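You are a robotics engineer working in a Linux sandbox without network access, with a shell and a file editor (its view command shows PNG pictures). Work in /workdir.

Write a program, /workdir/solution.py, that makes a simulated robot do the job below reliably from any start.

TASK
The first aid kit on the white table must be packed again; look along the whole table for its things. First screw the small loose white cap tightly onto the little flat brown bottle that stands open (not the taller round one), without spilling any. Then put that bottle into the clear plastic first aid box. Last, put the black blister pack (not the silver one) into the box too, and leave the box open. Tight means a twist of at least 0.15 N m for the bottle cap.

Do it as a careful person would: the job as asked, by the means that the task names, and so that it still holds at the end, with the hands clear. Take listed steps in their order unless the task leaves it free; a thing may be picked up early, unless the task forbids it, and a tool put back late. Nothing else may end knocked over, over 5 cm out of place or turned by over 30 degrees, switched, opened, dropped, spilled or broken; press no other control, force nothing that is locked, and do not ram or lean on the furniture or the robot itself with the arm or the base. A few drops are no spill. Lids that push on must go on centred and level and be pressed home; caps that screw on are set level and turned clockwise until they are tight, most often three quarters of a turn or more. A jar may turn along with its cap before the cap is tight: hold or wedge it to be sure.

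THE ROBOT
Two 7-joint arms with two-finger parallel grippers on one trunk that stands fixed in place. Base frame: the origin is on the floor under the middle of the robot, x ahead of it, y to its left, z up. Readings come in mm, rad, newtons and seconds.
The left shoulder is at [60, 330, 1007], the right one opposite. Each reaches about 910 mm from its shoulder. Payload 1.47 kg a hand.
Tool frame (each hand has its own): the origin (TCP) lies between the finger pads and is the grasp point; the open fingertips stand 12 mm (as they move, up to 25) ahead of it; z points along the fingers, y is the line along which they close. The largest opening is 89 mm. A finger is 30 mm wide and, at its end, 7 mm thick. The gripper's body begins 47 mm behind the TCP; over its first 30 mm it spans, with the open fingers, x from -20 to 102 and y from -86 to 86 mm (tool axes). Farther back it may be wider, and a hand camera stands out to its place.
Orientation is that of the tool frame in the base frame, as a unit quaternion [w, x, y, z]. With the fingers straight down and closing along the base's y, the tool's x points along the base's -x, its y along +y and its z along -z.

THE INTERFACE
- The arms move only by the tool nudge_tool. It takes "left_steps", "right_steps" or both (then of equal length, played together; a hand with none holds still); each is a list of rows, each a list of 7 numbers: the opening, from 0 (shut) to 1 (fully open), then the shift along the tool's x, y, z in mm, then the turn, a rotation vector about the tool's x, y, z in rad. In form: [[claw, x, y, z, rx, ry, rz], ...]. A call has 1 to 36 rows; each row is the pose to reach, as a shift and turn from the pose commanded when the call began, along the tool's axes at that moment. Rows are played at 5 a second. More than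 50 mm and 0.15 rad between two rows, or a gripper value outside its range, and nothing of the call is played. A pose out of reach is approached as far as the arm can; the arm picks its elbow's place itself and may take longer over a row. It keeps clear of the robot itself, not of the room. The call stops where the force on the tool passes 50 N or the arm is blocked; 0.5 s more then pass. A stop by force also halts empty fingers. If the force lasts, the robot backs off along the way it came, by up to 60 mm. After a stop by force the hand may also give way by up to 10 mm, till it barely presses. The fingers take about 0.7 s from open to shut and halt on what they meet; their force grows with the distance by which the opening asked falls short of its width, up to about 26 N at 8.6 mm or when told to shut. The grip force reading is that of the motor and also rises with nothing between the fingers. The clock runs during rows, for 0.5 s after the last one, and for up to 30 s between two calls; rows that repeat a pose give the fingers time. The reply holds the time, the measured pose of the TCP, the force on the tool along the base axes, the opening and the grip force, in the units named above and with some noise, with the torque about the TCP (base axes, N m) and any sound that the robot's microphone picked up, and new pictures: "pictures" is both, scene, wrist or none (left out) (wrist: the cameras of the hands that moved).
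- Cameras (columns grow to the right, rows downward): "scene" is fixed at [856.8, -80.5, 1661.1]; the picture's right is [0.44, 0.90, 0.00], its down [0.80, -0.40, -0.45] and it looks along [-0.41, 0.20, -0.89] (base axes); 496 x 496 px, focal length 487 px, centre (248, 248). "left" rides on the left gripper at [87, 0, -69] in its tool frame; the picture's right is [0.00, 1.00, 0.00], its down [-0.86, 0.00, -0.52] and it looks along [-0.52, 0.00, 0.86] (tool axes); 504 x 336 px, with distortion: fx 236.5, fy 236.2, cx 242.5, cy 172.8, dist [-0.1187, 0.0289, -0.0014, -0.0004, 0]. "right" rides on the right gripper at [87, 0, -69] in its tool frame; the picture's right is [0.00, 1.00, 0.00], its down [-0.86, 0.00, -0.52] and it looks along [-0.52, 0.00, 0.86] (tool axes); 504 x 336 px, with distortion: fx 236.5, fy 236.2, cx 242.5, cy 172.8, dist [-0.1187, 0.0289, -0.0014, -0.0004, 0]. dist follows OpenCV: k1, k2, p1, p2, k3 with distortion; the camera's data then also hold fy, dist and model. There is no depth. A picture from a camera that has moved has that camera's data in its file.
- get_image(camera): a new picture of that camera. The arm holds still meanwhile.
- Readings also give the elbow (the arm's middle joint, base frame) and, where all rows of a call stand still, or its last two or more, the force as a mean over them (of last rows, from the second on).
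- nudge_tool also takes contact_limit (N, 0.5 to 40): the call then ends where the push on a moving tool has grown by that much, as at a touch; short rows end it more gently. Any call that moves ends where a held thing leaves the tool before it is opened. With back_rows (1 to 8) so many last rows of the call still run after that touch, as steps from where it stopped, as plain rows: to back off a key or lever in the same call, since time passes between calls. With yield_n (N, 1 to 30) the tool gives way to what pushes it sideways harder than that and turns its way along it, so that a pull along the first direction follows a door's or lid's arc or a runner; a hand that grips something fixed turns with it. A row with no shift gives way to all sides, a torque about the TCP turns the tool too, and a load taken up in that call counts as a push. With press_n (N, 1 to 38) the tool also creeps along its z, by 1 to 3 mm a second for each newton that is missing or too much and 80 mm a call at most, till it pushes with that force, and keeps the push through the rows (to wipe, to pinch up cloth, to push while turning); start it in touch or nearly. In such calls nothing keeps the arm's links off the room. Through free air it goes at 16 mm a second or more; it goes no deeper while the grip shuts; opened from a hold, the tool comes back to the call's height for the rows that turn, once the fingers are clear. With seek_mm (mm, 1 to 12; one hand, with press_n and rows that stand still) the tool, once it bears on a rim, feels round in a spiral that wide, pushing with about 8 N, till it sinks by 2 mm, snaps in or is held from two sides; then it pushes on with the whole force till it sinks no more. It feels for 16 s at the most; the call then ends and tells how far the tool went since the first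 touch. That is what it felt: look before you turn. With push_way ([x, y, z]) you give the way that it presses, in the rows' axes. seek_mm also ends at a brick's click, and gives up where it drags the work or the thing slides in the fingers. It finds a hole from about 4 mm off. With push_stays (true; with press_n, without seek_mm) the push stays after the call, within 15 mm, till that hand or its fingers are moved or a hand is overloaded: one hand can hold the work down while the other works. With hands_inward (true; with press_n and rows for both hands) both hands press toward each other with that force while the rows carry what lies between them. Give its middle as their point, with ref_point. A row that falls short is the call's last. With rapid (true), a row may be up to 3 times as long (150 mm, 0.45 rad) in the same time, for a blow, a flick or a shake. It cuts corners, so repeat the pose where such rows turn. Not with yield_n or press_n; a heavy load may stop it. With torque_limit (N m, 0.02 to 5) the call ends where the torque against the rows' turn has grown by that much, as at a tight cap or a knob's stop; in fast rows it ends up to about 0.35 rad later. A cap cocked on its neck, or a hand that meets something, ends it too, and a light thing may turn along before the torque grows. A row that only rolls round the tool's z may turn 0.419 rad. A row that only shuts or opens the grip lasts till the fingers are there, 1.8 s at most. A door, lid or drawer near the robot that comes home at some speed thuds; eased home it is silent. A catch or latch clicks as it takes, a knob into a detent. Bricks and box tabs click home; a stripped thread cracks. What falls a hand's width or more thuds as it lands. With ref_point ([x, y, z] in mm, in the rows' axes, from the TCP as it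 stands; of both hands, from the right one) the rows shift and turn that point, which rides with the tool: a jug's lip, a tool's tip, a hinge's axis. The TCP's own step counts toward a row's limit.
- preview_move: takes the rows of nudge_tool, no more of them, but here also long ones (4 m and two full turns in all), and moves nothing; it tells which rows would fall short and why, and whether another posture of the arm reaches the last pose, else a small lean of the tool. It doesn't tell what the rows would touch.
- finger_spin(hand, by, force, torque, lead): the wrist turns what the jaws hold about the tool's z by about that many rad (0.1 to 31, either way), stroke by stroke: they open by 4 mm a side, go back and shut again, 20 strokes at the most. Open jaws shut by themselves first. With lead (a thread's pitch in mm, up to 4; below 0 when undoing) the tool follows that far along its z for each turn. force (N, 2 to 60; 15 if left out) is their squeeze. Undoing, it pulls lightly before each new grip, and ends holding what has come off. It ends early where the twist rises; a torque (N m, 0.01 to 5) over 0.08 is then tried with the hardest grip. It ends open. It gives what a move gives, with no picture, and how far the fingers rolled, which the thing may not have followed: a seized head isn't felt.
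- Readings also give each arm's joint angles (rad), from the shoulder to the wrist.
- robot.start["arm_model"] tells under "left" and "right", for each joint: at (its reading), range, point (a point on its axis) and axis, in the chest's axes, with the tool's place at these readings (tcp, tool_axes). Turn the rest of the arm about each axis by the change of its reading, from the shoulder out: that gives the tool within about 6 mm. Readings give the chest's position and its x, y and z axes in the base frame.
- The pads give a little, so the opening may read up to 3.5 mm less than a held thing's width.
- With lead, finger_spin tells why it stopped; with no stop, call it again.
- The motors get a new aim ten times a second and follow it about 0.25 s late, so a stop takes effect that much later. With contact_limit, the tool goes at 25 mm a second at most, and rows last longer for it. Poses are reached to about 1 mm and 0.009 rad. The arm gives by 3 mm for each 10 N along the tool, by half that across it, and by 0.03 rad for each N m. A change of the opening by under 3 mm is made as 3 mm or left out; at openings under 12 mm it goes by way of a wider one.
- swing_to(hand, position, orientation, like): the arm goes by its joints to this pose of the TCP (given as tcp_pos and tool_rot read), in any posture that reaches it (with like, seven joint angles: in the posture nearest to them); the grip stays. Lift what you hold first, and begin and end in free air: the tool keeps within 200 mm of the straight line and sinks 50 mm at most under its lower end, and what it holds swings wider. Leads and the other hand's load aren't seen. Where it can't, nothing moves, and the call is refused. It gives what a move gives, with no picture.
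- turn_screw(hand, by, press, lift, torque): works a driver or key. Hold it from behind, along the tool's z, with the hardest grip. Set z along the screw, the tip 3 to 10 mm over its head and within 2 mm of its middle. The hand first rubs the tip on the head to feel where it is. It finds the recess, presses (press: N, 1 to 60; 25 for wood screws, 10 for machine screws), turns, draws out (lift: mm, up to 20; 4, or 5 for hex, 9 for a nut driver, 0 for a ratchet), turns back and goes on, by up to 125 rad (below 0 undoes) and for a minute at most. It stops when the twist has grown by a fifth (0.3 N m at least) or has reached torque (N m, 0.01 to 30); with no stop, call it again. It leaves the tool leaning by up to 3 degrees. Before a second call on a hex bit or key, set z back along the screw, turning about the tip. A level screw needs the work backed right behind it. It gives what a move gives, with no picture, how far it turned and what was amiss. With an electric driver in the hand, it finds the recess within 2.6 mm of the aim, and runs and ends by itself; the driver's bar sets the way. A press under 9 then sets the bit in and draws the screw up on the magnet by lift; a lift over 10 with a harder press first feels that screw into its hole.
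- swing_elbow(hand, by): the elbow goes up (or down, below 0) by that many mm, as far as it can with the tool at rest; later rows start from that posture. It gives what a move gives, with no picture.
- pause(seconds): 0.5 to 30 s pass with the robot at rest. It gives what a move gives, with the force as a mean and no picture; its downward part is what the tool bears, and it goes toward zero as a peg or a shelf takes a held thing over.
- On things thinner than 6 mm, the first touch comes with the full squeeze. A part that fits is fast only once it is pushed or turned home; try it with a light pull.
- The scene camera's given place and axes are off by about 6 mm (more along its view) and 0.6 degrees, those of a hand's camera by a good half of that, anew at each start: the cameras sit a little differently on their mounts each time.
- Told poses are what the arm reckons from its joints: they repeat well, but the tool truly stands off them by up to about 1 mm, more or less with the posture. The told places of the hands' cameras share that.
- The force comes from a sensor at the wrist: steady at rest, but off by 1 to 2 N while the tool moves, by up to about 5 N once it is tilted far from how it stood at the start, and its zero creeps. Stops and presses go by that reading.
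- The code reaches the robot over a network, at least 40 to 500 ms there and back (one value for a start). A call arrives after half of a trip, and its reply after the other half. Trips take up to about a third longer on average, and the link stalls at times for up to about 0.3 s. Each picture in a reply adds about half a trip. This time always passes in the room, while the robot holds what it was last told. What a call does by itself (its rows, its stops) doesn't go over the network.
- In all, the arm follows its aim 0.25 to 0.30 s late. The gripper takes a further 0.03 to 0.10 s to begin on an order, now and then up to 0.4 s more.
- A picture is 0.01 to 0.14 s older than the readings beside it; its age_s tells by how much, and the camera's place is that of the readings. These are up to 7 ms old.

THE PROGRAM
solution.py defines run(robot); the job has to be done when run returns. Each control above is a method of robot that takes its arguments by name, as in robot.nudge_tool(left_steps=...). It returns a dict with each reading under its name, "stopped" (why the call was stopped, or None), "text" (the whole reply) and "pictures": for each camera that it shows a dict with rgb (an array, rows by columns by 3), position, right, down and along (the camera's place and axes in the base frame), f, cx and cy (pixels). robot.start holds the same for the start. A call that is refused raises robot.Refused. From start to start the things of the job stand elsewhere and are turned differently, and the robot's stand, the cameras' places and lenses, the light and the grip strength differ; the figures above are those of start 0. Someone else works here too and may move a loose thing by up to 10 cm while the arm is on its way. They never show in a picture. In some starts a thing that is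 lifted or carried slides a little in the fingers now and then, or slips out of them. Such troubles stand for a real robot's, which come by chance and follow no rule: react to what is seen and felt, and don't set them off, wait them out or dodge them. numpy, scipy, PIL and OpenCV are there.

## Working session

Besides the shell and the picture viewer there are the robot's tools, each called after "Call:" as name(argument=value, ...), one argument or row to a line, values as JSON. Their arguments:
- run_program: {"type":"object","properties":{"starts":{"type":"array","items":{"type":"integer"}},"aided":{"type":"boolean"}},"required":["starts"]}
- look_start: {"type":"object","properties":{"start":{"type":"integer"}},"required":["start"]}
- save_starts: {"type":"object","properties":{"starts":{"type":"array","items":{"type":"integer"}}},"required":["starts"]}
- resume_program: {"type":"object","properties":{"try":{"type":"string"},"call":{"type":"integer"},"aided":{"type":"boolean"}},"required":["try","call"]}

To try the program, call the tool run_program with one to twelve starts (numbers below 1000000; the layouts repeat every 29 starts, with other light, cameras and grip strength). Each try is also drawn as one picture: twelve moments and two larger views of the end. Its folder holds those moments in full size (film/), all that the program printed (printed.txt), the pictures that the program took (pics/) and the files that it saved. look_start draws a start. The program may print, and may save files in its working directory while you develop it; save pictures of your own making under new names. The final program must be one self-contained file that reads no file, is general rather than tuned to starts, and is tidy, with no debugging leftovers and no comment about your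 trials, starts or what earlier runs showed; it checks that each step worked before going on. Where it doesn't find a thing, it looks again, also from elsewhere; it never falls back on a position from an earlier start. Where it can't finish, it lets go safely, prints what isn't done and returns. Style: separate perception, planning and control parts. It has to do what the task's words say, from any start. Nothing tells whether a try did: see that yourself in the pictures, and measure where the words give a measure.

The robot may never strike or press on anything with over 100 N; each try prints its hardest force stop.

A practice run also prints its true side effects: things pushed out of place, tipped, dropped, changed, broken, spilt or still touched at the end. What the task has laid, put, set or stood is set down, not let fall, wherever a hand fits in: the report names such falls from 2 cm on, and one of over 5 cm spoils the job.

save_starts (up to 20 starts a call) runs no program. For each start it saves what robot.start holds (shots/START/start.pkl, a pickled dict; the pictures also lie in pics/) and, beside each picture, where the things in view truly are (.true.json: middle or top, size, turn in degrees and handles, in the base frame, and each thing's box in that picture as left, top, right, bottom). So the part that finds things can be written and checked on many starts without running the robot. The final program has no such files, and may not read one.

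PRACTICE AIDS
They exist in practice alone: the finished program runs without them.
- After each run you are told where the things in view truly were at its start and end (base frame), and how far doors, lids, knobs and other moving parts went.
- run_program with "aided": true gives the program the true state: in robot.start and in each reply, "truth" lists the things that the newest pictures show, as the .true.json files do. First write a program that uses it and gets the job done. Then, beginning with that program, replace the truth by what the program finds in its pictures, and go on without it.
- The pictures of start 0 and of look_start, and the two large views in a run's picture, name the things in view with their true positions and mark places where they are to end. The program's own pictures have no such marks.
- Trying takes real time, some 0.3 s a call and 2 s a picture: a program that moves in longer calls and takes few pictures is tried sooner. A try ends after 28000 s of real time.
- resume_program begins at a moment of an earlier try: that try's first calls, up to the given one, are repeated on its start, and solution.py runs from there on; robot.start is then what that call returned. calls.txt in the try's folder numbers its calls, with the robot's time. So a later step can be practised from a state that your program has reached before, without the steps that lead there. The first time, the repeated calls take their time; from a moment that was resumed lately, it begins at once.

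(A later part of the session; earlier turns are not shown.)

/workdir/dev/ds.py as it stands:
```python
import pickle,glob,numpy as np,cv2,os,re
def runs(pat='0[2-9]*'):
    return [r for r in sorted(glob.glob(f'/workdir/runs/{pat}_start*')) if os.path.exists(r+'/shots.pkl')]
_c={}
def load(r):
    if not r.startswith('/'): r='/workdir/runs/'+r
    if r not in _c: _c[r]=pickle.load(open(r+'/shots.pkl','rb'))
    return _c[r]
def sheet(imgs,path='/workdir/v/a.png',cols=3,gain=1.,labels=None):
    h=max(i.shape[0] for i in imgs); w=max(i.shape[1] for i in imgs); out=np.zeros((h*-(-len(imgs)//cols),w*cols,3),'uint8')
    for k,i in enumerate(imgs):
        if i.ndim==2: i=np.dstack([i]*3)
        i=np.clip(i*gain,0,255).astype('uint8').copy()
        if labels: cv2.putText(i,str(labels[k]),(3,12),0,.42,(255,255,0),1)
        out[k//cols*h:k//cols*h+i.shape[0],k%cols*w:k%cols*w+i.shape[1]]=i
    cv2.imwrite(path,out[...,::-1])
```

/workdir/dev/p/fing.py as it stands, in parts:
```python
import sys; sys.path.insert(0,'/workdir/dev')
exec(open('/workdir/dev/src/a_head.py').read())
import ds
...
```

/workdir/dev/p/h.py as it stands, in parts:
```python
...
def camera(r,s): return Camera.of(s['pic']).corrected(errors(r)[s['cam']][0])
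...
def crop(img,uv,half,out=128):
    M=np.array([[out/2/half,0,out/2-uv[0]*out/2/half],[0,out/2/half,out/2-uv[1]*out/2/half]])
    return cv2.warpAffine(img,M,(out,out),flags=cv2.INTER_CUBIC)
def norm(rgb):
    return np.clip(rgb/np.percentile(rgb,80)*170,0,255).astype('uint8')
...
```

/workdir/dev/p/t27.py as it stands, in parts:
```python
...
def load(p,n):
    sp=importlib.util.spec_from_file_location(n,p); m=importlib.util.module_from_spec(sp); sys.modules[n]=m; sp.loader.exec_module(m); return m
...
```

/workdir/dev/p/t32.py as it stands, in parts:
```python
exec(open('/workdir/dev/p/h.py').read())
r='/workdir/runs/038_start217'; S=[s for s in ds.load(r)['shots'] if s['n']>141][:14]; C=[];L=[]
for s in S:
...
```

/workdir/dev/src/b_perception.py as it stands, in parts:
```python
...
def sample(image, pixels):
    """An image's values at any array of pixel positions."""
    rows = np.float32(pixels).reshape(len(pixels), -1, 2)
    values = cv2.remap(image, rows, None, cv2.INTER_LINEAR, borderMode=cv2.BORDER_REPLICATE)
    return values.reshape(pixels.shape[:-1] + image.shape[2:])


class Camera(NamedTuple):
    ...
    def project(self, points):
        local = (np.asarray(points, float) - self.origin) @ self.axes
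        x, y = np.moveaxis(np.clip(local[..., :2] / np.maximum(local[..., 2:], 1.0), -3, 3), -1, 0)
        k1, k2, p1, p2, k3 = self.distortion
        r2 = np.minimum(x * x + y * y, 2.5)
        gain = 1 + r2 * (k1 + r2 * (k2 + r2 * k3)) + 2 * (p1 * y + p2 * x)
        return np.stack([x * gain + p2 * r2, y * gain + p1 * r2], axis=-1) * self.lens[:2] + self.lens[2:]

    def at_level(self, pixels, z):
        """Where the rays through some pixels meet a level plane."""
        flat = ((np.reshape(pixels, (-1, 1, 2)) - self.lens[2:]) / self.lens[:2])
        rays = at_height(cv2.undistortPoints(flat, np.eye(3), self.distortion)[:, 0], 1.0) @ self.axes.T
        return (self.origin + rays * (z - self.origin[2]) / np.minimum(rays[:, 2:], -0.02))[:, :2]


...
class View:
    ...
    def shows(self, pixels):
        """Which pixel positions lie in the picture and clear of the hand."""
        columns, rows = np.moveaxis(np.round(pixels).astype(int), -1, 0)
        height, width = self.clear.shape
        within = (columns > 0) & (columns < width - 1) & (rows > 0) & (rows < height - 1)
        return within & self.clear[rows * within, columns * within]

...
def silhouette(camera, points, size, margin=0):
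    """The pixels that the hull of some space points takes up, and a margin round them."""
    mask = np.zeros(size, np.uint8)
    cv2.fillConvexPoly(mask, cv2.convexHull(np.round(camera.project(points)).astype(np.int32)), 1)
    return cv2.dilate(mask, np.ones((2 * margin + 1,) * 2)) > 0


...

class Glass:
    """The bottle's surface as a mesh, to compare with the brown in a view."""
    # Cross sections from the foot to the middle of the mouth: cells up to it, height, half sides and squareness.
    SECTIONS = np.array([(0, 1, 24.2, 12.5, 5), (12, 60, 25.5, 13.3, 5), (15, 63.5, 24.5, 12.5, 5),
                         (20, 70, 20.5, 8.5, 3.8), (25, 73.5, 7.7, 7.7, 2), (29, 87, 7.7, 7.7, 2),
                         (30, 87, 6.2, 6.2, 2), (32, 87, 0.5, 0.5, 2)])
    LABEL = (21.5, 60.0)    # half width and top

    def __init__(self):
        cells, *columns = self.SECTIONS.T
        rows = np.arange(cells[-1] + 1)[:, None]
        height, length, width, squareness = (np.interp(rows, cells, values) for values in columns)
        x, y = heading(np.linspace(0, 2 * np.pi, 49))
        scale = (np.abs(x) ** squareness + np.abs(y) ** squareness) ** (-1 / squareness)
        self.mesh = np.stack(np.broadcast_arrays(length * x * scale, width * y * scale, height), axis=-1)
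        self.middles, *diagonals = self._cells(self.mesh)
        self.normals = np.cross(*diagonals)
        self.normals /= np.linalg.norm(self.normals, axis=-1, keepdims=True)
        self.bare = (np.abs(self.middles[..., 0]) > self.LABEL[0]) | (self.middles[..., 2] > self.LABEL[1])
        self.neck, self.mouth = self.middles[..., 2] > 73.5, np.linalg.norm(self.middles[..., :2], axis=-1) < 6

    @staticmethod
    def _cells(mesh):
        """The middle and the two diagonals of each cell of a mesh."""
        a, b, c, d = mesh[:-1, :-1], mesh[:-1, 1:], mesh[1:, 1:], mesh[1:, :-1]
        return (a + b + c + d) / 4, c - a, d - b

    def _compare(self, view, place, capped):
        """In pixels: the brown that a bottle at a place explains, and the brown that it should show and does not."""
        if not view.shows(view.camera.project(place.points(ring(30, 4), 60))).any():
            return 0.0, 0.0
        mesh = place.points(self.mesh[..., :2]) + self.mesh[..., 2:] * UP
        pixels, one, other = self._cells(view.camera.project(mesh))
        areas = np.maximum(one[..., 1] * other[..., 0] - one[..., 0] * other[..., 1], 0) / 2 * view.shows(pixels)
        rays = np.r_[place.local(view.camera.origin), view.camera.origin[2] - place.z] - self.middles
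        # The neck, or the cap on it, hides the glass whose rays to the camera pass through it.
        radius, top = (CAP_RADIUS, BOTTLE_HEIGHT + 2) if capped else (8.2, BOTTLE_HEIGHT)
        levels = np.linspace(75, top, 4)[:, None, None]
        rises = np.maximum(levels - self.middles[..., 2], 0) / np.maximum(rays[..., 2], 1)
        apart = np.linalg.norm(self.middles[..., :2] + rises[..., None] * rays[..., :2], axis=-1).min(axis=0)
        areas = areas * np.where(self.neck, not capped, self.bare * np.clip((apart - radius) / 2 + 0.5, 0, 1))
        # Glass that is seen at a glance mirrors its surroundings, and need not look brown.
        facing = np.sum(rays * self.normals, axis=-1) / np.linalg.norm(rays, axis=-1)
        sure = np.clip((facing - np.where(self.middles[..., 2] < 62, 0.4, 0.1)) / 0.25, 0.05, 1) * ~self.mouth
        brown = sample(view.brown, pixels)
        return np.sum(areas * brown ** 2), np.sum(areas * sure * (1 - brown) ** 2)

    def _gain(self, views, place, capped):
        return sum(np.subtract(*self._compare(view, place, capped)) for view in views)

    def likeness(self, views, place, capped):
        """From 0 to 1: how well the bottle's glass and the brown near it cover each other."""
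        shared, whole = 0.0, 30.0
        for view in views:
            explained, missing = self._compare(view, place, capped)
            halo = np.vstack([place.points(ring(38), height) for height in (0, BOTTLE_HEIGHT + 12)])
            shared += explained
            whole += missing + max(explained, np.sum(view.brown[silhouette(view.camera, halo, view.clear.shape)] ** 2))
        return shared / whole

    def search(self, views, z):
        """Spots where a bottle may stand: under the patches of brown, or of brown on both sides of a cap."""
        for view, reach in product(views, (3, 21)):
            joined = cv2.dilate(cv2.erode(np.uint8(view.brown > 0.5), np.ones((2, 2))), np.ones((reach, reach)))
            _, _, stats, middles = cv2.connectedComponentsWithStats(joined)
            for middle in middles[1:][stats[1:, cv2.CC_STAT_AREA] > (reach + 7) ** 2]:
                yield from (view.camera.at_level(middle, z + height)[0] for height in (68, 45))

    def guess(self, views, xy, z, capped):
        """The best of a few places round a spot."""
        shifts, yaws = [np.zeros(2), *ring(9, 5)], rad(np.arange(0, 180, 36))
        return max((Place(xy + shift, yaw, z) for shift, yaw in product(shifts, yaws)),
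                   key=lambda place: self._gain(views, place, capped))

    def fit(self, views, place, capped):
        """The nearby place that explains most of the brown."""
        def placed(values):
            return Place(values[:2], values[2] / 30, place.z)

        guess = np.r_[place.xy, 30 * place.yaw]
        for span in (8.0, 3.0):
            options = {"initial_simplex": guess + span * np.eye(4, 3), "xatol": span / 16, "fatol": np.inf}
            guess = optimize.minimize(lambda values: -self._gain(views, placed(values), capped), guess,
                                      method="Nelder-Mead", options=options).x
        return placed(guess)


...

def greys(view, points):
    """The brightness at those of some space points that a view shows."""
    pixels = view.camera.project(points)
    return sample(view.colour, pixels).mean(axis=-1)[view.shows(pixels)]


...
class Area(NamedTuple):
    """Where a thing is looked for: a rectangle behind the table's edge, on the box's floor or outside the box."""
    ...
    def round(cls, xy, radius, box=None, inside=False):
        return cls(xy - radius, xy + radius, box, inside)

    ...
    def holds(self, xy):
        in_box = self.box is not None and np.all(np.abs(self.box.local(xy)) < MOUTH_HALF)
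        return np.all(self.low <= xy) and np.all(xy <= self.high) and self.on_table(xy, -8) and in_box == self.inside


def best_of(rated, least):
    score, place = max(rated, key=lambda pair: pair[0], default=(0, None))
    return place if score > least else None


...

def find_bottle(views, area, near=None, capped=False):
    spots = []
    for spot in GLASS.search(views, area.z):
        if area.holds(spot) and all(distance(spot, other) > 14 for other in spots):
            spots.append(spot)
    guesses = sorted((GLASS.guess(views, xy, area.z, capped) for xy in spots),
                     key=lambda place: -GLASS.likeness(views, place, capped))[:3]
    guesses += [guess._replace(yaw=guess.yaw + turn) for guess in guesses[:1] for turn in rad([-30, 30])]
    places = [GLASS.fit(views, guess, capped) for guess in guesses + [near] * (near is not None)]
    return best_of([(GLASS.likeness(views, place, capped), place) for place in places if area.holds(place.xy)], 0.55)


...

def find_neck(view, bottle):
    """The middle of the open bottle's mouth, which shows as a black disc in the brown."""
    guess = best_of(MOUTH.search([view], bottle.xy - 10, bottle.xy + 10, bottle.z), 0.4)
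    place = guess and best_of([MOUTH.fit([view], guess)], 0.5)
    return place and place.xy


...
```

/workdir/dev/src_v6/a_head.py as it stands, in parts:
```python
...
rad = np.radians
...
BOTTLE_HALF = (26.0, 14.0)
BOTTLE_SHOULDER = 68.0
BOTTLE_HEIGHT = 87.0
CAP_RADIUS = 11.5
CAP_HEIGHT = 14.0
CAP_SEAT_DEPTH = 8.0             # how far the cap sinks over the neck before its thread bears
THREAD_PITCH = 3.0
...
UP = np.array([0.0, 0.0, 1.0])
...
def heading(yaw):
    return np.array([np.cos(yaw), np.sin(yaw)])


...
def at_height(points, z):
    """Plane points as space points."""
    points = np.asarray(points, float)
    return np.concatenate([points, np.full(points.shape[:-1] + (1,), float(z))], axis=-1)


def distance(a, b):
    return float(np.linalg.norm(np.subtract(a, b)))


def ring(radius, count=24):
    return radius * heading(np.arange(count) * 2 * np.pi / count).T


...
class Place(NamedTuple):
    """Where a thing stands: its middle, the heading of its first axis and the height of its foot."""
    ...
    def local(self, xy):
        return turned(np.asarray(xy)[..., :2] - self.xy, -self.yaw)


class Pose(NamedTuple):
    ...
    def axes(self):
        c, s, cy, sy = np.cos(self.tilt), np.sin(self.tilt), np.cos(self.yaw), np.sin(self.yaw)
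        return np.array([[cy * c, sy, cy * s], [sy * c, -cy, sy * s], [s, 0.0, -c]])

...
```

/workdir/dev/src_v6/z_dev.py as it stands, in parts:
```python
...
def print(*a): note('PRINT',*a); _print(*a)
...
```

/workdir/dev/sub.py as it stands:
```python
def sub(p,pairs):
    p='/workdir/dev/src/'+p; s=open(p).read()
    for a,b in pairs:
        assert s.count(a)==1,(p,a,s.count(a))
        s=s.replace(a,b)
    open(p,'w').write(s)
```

```bash
cd /workdir/dev; cat sub.py; cat p/h.py; cat p/t25.py; cat pc.sh; ls p | tail -20; ls /workdir | head -30; ls /workdir/runs | tail -15
```

```text
def sub(p,pairs):
    p='/workdir/dev/src/'+p; s=open(p).read()
    for a,b in pairs:
        assert s.count(a)==1,(p,a,s.count(a))
        s=s.replace(a,b)
    open(p,'w').write(s)
import sys,os; sys.path.insert(0,'/workdir/dev')
for _f in('a_head','b_perception','c_planning'): exec(compile(open(f'/workdir/dev/src/{_f}.py').read(),_f+'.py','exec'))
import ds
def rot(q): return Rotation.from_quat(np.roll(q,-1)).as_matrix()
_e={}
def errors(r):
    if r not in _e:
        d=ds.load(r); _e[r]={}
        for side in('left','right'):
            S=[s for s in d['shots'] if s['cam']==side and s['gripper_width']>88][:3]
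            im=-np.max([s['pic']['rgb'].mean(2) for s in S],0).astype('f')
            _e[r][side]=mount_error(Camera.of(S[0]['pic']).seen_from(S[0]['tcp_pos'],rot(S[0]['tool_rot'])),im,S[0]['gripper_width'])
    return _e[r]
def camera(r,s): return Camera.of(s['pic']).corrected(errors(r)[s['cam']][0])
TN={'bottle':'antiseptic bottle','cap':'bottle cap','pack':'blister pack','box':'first aid box'}
def tr(s,kind):
    for t in s['truth'] or []:
        if t['name']==TN[kind] and (kind!='pack' or t['centre'][1]>-150): return t
def uniq():
    seen={}
    for r in ds.runs(): seen[r.split('start')[1]]=r
    return list(seen.values())
def crop(img,uv,half,out=128):
    M=np.array([[out/2/half,0,out/2-uv[0]*out/2/half],[0,out/2/half,out/2-uv[1]*out/2/half]])
    return cv2.warpAffine(img,M,(out,out),flags=cv2.INTER_CUBIC)
def norm(rgb):
    return np.clip(rgb/np.percentile(rgb,80)*170,0,255).astype('uint8')
def view(r,s):
    c=camera(r,s); rgb=s['pic']['rgb']
    return View(rgb,c,hand_mask(c.seen_from(s['tcp_pos'],rot(s['tool_rot'])),s['gripper_width'],rgb.shape[:2]))
def tplace(t): return Place(np.array(t['centre'][:2]),rad(t['yaw']),t['foot_top_z'][0])
def survey(r):
    S=[s for s in ds.load(r)['shots'] if 'survey' in s['tag'] and s['cam']!='scene'][:4]
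    T={k:next((tr(s,k) for s in S if tr(s,k)),None) for k in TN}
    return [view(r,s) for s in S],T
def err(p,t,kind):
    per={'bottle':np.pi,'pack':np.pi,'box':np.pi,'cap':1e-6}[kind]
    return np.r_[p.xy-t['centre'][:2],np.degrees(wrap(p.yaw-rad(t['yaw']),per))].round(1)
import time
import sys; A=sys.argv[1:]; sys.argv=sys.argv[:1]; sys.path[:0]=['/workdir/dev']
from plancheck import *
rng=np.random.default_rng(int(A[0])); n=0
S=cam.start(0); arms={s:Arm(S,s) for s in('left','right')}
def draw(w,half,lo,hi):
    box=w.places['box']
    while True:
        p=Place(box.xy+rng.uniform(lo,hi),rng.uniform(0,7)); pts=p.points(outline(half)); loc=box.local(pts)
        if np.min(np.max(np.abs(loc)-LID_HALF,axis=1))>12 and w.footprints().query(pts[:,:2])[0].min()>15 and p.xy[0]<790 and not (abs(loc.mean(0)-(44,-163))<(35,21)).all(): return p
for trial in range(int(A[1])):
    w=World(); box=Place(np.array([rng.choice([536,586,636,686,736,786.],p=[.1,.1,.15,.2,.25,.2]),rng.choice([161,211,261.],p=[.1,.65,.25])]),rad(1)); w.note('box',box); w.note('cap',Place(box.xy+(-126,-321)))
    w.clutter=box.points(outline((35,21))+(44,-163))[:,:2]; w.edge=Place(box.xy+(-235,0),0.)
    w.note('bottle',draw(w,BOTTLE_HALF,(-200,-450),(115,20))); w.note('pack',draw(w,PACK_HALF,(-200,25),(30,220)))
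    P=Planner(arms,w); out=['box',R(box.xy)]+[k+R(w.places[k].xy-box.xy)+str(round(D(w.places[k].yaw))) for k in('bottle','pack')]; ok=False
    while True:
        hold=P.hold_at(w.places['bottle'])
        if not hold:
            st=P.station(); out+=['W',st and R(st.xy)]
            if not st: break
            p=P.shift(BODY_GRIPS,st); out+=[desc(p)]
            if not p: break
            w.note('bottle',st); hold=HoldPlan.at(st)
        if not P.fetch_cap(hold):
            g=P.nearer_spot('cap','right',hold); p=g and P.shift([CAP_GRIP],g); out+=['| capmove',g and R(g.xy),desc(p)]
            if not p: break
            w.note('cap',g); hold=P.hold_at(w.places['bottle'])
            if not hold or not P.fetch_cap(hold): out+=['nofetch']; break
        del w.places['cap']
        w.contents=box.points(np.vstack([G((-47,-81),(13,21)),G((-42,6),(14,35)),G((0,77),(55,18))]))[:,:2]; p=P.stow_bottle(); out+=['| B',desc(p)]
        if not p:
            g=P.nearer_spot('bottle','left'); p=g and P.shift(BODY_GRIPS,g); out+=['| near',g and R(g.xy),desc(p)]
            if not p: break
            w.note('bottle',g); p=P.stow_bottle(); out+=['| B',desc(p)]
            if not p: break
        w.note('bottle',p.goal); out+=['| T',bool(P.edge_touch())]
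        if not out[-1]: break
        for k in range(5):
            if P.pack_overhangs(2.0): break
            q=P.drag_pack(); out+=['| D',desc(q)]
            if not q: break
            w.note('pack',q.goal)
        p=P.stow_pack(); out+=['| P',desc(p)]; ok=bool(p); break
    n+=ok
    if not ok or '| capmove' in out or '| near' in out: print('OK ' if ok else 'BAD',*out,flush=True)
print(n,'of',A[1])
cd /workdir/dev; ./build.sh final /tmp/sol.py; export OMP_NUM_THREADS=1 OPENBLAS_NUM_THREADS=1; (python3 plancheck.py $(seq 0 14) > /tmp/a.txt &  python3 plancheck.py $(seq 15 28) >/tmp/b.txt; wait); cat /tmp/a.txt /tmp/b.txt | sed 's/| cap r/|/; s/->y-20 t0//'
t20.py
t21.py
t22.py
t23.py
t24.py
t25.py
t26.py
t27.py
t28.py
t29.py
t3.py
t30.py
t31.py
t32.py
t4.py
t5.py
t6.py
t7.py
t8.py
t9.py
__pycache__
dev
pics
runs
shots
solution.py
start0
v
036_start209
037_start200
037_start205
038_start210
038_start211
038_start212
038_start213
038_start214
038_start215
038_start216
038_start217
038_start218
038_start219
038_start220
038_start221
```

```bash
cd /workdir/dev; cat plancheck.py; cat lg.sh; cat ds.py | head -60
```

```text
import sys,time; sys.path[:0]=['/tmp','/workdir/dev']
from sol import *
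import cam
D=np.degrees
def desc(p): return None if p is None else f"{p.side[0]} w{p.grip.width:.0f}/{p.grip.tip_height:.0f} y{D(p.grasp.yaw):.0f} t{D(p.grasp.tilt):.0f}"+(f">y{D(p.onward[-1].yaw):.0f}"+(f" t{D(p.onward[-1].tilt):.0f}" if p.onward[-1].tilt!=p.grasp.tilt else '')+f" n{len(p.onward)}" if p.onward else '')
G=lambda c,h:np.array(list(product(np.linspace(-h[0],h[0],int(h[0]/3)),np.linspace(-h[1],h[1],int(h[1]/3)))))+c
def world(i):
    T=cam.truth(i); w=World(); N={'bottle':'antiseptic bottle','cap':'bottle cap','pack':'blister pack','box':'first aid box'}
    for k in('box','bottle','pack','cap'):
        t=[t for t in T if t['name']==N[k] and 'centre' in t and (k!='pack' or t['centre'][1]>-150)]
        w.note(k,Place(np.array(t[0]['centre'][:2]),rad(t[0].get('yaw',0))) if t else Place(w.places['box'].xy+(-126,-321)))
    w.clutter=w.places['box'].points(outline((35,21))+(44,-163))[:,:2]; w.edge=Place(w.places['box'].xy+(-235,0),0.); return w
R=lambda v:'(%d,%d)'%tuple(np.round(v))
if __name__=='__main__':
  for i in map(int,sys.argv[1:]) if sys.argv[1:] else range(29):
    t0=time.time(); S=cam.start(i); arms={s:Arm(S,s) for s in('left','right')}; w=world(i); P=Planner(arms,w); box=w.places['box']
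    st=P.station(); out=[str(i),R(box.xy),'W',st and R(st.xy)]
    if st:
        out+=['|',desc(P.shift(BODY_GRIPS,st))]; w.note('bottle',st); out+=['| cap',bool(P.fetch_cap(HoldPlan.at(st)))]; del w.places['cap']
        w.contents=box.points(np.vstack([G((-47,-81),(13,21)),G((-42,6),(14,35)),G((0,77),(55,18))]))[:,:2]; t1=time.time(); p=P.stow_bottle(); out+=['| B',desc(p),'%.0fs'%(time.time()-t1)]
        if p:
            out+=[R(box.local(p.goal.xy)),round(clearance(p.onward[-1],p.grip.width+10,w.obstacles('bottle')))]; w.note('bottle',p.goal); out+=['| T',bool(P.edge_touch())]
            for k in range(3):
                p=P.stow_pack()
                if p: break
                q=P.drag_pack(); out+=['| D',desc(q)]
                if not q: break
                out+=[R(box.local(q.goal.xy))]; w.note('pack',q.goal)
            out+=['| P',desc(p)]
            if p: out+=[R(box.local(p.goal.xy)),round(Berth(p.goal,p.onward[-1]).gaps(w.obstacles('pack')).min())]
    print(*out,'%.0fs'%(time.time()-t0),flush=True)
#!/bin/bash
# lg.sh run from to
sed 's/ q\[[^]]*\]//; s/cap_bottle\///; s/the force on the tool changed by as much as was asked.*/TOUCH/; s/[a-z ]*hand): //' /workdir/runs/$1*/log.txt | awk -v a=${2:-0} -v b=${3:-9999} '{ if ($1+0>0) n=$1+0; if (n>=a && n<=b) print }' | cut -c1-${4:-200}
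import pickle,glob,numpy as np,cv2,os,re
def runs(pat='0[2-9]*'):
    return [r for r in sorted(glob.glob(f'/workdir/runs/{pat}_start*')) if os.path.exists(r+'/shots.pkl')]
_c={}
def load(r):
    if not r.startswith('/'): r='/workdir/runs/'+r
    if r not in _c: _c[r]=pickle.load(open(r+'/shots.pkl','rb'))
    return _c[r]
def sheet(imgs,path='/workdir/v/a.png',cols=3,gain=1.,labels=None):
    h=max(i.shape[0] for i in imgs); w=max(i.shape[1] for i in imgs); out=np.zeros((h*-(-len(imgs)//cols),w*cols,3),'uint8')
    for k,i in enumerate(imgs):
        if i.ndim==2: i=np.dstack([i]*3)
        i=np.clip(i*gain,0,255).astype('uint8').copy()
        if labels: cv2.putText(i,str(labels[k]),(3,12),0,.42,(255,255,0),1)
        out[k//cols*h:k//cols*h+i.shape[0],k%cols*w:k%cols*w+i.shape[1]]=i
    cv2.imwrite(path,out[...,::-1])
```

```bash
cd /workdir/dev; cat > /tmp/ed1.py <<'EOF'
import sys; sys.path.insert(0,'/workdir/dev')
from sub import sub
sub('a_head.py',[
("""BOTTLE_HEIGHT = 87.0
""","""BOTTLE_HEIGHT = 87.0
BOTTLE_WAIST = 34.0              # a fallen bottle's place lies this far from its foot, and heads for its cap
FALLEN = {"bottle on its face": BOTTLE_HALF, "bottle on its side": BOTTLE_HALF[::-1]}      # half width and half height
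"""),
])
s=open('src/b_perception.py').read()
a=s.index('class Glass:'); b=s.index('def greys(')
new='''class Glass:
    """The bottle's surface as a mesh, to compare with the brown in a view."""
    # Cross sections from the middle of the foot to that of the mouth: cells up to it, height, half sides, squareness.
    SECTIONS = np.array([(0, 1, 0.5, 0.5, 5), (3, 1, 24.2, 12.5, 5), (15, 60, 25.5, 13.3, 5), (18, 63.5, 24.5, 12.5, 5),
                         (23, 70, 20.5, 8.5, 3.8), (28, 73.5, 7.7, 7.7, 2), (32, 87, 7.7, 7.7, 2),
                         (33, 87, 6.2, 6.2, 2), (35, 87, 0.5, 0.5, 2)])
    LABEL = (21.5, 60.0)    # half width and top

    def __init__(self, capped, axes=np.eye(3), foot=(0, 0, 0)):
        """The bottle's own axes (as rows) and its foot are given in the frame of its place."""
        self.capped, self.axes, self.foot = capped, np.array(axes), np.array(foot)
        self.period = np.pi if self.axes[2, 2] else 2 * np.pi
        cells, *columns = self.SECTIONS.T
        rows = np.arange(cells[-1] + 1)[:, None]
        height, length, width, squareness = (np.interp(rows, cells, values) for values in columns)
        x, y = heading(np.linspace(0, 2 * np.pi, 49))
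        scale = (np.abs(x) ** squareness + np.abs(y) ** squareness) ** (-1 / squareness)
        self.mesh = np.stack(np.broadcast_arrays(length * x * scale, width * y * scale, height), axis=-1)
        self.middles, *diagonals = self._cells(self.mesh)
        self.normals = np.cross(*diagonals)
        self.normals /= np.linalg.norm(self.normals, axis=-1, keepdims=True)
        x, y, z = np.moveaxis(self.middles, -1, 0)
        self.bare = (np.abs(x) > self.LABEL[0]) | (z > self.LABEL[1]) | (z < 2)
        self.neck, self.mouth = z > 73.5, np.hypot(x, y) < 6

    @staticmethod
    def _cells(mesh):
        """The middle and the two diagonals of each cell of a mesh."""
        a, b, c, d = mesh[:-1, :-1], mesh[:-1, 1:], mesh[1:, 1:], mesh[1:, :-1]
        return (a + b + c + d) / 4, c - a, d - b

    def _placed(self, place, points):
        """Where some points of the bottle's own frame lie in the room."""
        points = points @ self.axes + self.foot
        return place.points(points[..., :2]) + points[..., 2:] * UP

    def _compare(self, view, place):
        """In pixels: the brown that a bottle at a place explains, and the brown that it should show and does not."""
        if not view.shows(view.camera.project(self._placed(place, at_height(ring(30, 4), 60)))).any():
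            return 0.0, 0.0
        pixels, one, other = self._cells(view.camera.project(self._placed(place, self.mesh)))
        areas = np.maximum(one[..., 1] * other[..., 0] - one[..., 0] * other[..., 1], 0) / 2 * view.shows(pixels)
        eye = np.r_[place.local(view.camera.origin), view.camera.origin[2] - place.z]
        rays = self.axes @ (eye - self.foot) - self.middles
        # The neck, or the cap on it, hides the glass whose rays to the camera pass through it.
        radius, top = (CAP_RADIUS, BOTTLE_HEIGHT + 2) if self.capped else (8.2, BOTTLE_HEIGHT)
        levels = np.linspace(75, top, 4)[:, None, None]
        rises = np.maximum(levels - self.middles[..., 2], 0) / np.maximum(rays[..., 2], 1)
        apart = np.linalg.norm(self.middles[..., :2] + rises[..., None] * rays[..., :2], axis=-1).min(axis=0)
        areas = areas * np.where(self.neck, not self.capped, self.bare * np.clip((apart - radius) / 2 + 0.5, 0, 1))
        # Glass that is seen at a glance mirrors its surroundings, and need not look brown.
        facing = np.sum(rays * self.normals, axis=-1) / np.linalg.norm(rays, axis=-1)
        sure = np.clip((facing - np.where(self.middles[..., 2] < 62, 0.4, 0.1)) / 0.25, 0.05, 1) * ~self.mouth
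        brown = sample(view.brown, pixels)
        return np.sum(areas * brown ** 2), np.sum(areas * sure * (1 - brown) ** 2)

    def _gain(self, views, place):
        return sum(np.subtract(*self._compare(view, place)) for view in views)

    def likeness(self, views, place):
        """From 0 to 1: how well the bottle's glass and the brown near it cover each other."""
        shared, whole = 0.0, 30.0
        halo = self._placed(place, np.vstack([at_height(ring(38), height) for height in (0, BOTTLE_HEIGHT + 12)]))
        for view in views:
            explained, missing = self._compare(view, place)
            shared += explained
            whole += missing + max(explained, np.sum(view.brown[silhouette(view.camera, halo, view.clear.shape)] ** 2))
        return shared / whole

    def _spots(self, views, z):
        """Spots where the bottle may be: under the patches of brown, or of brown on both sides of a cap or label."""
        levels = z + self.foot[2] + self.axes[2, 2] * np.array([68, 45])
        for view, reach in product(views, (3, 21)):
            joined = cv2.dilate(cv2.erode(np.uint8(view.brown > 0.5), np.ones((2, 2))), np.ones((reach, reach)))
            _, _, stats, middles = cv2.connectedComponentsWithStats(joined)
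            for middle in middles[1:][stats[1:, cv2.CC_STAT_AREA] > (reach + 7) ** 2]:
                yield from (view.camera.at_level(middle, level)[0] for level in levels)

    def _guess(self, views, xy, z):
        """The best of a few places round a spot."""
        shifts, yaws = [np.zeros(2), *ring(9, 5)], np.arange(0, self.period - 0.1, np.pi / 5)
        return max((Place(xy + shift, yaw, z) for shift, yaw in product(shifts, yaws)),
                   key=lambda place: self._gain(views, place))

    def _fit(self, views, place):
        """The nearby place that explains most of the brown."""
        def placed(values):
            return Place(values[:2], values[2] / 30, place.z)

        guess = np.r_[place.xy, 30 * place.yaw]
        for span in (8.0, 3.0):
            options = {"initial_simplex": guess + span * np.eye(4, 3), "xatol": span / 16, "fatol": np.inf}
            guess = optimize.minimize(lambda values: -self._gain(views, placed(values)), guess,
                                      method="Nelder-Mead", options=options).x
        return placed(guess)

    def find(self, views, area, near=None):
        spots = []
        for spot in self._spots(views, area.z):
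            if area.holds(spot) and all(distance(spot, other) > 14 for other in spots):
                spots.append(spot)
        guesses = sorted((self._guess(views, xy, area.z) for xy in spots),
                         key=lambda place: -self.likeness(views, place))[:3]
        guesses += [guess._replace(yaw=guess.yaw + turn) for guess in guesses[:1] for turn in rad([-30, 30])]
        places = [self._fit(views, guess) for guess in guesses + [near] * (near is not None)]
        return best_of([(self.likeness(views, place), place) for place in places if area.holds(place.xy)], 0.55)


OPEN_GLASS = Glass(False)
CAPPED_GLASS = {
    "bottle": Glass(True),
    "bottle on its face": Glass(True, [(0, 1, 0), (0, 0, 1), (1, 0, 0)], (-BOTTLE_WAIST, 0, BOTTLE_HALF[1])),
    "bottle on its side": Glass(True, [(0, 0, 1), (0, -1, 0), (1, 0, 0)], (-BOTTLE_WAIST, 0, BOTTLE_HALF[0]))}


'''
s=s[:a]+new+s[b:]
a=s.index('def find_bottle('); b=s.index('def find_neck(')
s=s[:a]+'''FINDERS = {"box": find_box, "pack": find_pack, "cap": find_cap, "bottle": OPEN_GLASS.find}


'''+s[b:]
open('src/b_perception.py','w').write(s)
EOF
python3 /tmp/ed1.py
cat > p/t33.py <<'EOF'
import sys; sys.path.insert(0,'/workdir/dev/p')
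from h import *
r='/workdir/runs/038_start217'
S=[s for s in ds.load(r)['shots'] if s['n']>141]
print([(s['n'],s['cam']) for s in S][:30])
box=Place(np.array([0.,0]))
V=[view(r,s) for s in S[:6]]
area=Area(np.array([260.0, -900.0]), np.array([1000.0, 540.0]))
for k,g in CAPPED_GLASS.items():
    t=time.time(); p=g.find(V,area); print(k,p and (p.xy.round(1),round(np.degrees(p.yaw)),round(g.likeness(V,p),2)),round(time.time()-t,1))
    for yaw in(-46,134):
        p=g._fit(V,Place(np.array([721.,-16]),rad(yaw))); print('   ',p.xy.round(1),round(np.degrees(p.yaw)),round(g.likeness(V,p),2))
EOF
python3 p/t33.py; grep -n "antiseptic\|bottle cap" /workdir/runs/038_start217/*.txt | head; ls /workdir/runs/038_start217
```

```text
[(146, 'left'), (148, 'left'), (150, 'left'), (153, 'right'), (155, 'right'), (157, 'right'), (160, 'left'), (162, 'left'), (164, 'left'), (166, 'left'), (169, 'right'), (171, 'right'), (173, 'right'), (175, 'right'), (178, 'left'), (180, 'left'), (182, 'left'), (185, 'right'), (187, 'right'), (189, 'right'), (192, 'left'), (194, 'left'), (196, 'left'), (198, 'left'), (201, 'right'), (203, 'right'), (205, 'right'), (207, 'right'), (210, 'left'), (212, 'left')]
bottle None 2.7
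    [712.2  -8.4] -44 0.53
    [712.2  -8.4] 136 0.53
bottle on its face None 2.9
    [737.4 -26.5] -40 0.1
    [747.9 -58.2] 112 0.16
bottle on its side (array([714.5, -10. ]), 318, np.float64(0.79)) 2.9
    [714.4 -10.2] -42 0.79
    [714.6 -10.6] 139 0.76
calls.txt
film
film.png
log.txt
pics
printed.txt
shots.pkl
solution.py
```

```bash
cd /workdir/dev; cat > p/t34.py <<'EOF'
import sys; sys.path.insert(0,'/workdir/dev/p')
from h import *
r='/workdir/runs/038_start217'
S=[s for s in ds.load(r)['shots'] if s['n']>141][:14]
g=CAPPED_GLASS['bottle on its side']; p=Place(np.array([714.4,-10.2]),rad(-42)); q=Place(np.array([714.6,-10.6]),rad(139))
ims=[]
for s in S:
    v=view(r,s); uv=v.camera.project(p.points((0,0),26))
    if not v.shows(uv): continue
    a,b=g._compare(v,p),g._compare(v,q)
    print(s['n'],np.round(a),np.round(b))
    im=crop(norm(s['pic']['rgb']),uv,64,256); br=crop(np.uint8(v.brown*255),uv,64,256)
    ims+=[im,br]
ds.sheet(ims[:16],cols=4)
EOF
python3 p/t34.py
```

```text
146 [511. 115.] [519. 207.]
148 [675.  66.] [680.  78.]
150 [490. 119.] [415.  91.]
153 [724.  58.] [712.  19.]
155 [682.  83.] [639.  82.]
157 [148.  35.] [205. 131.]
160 [437.  17.] [450.  96.]
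162 [557.  15.] [568.  66.]
166 [554. 105.] [506.  69.]
169 [440.  88.] [444.  89.]
171 [414.  33.] [387.  19.]
175 [486.  69.] [409. 117.]
```

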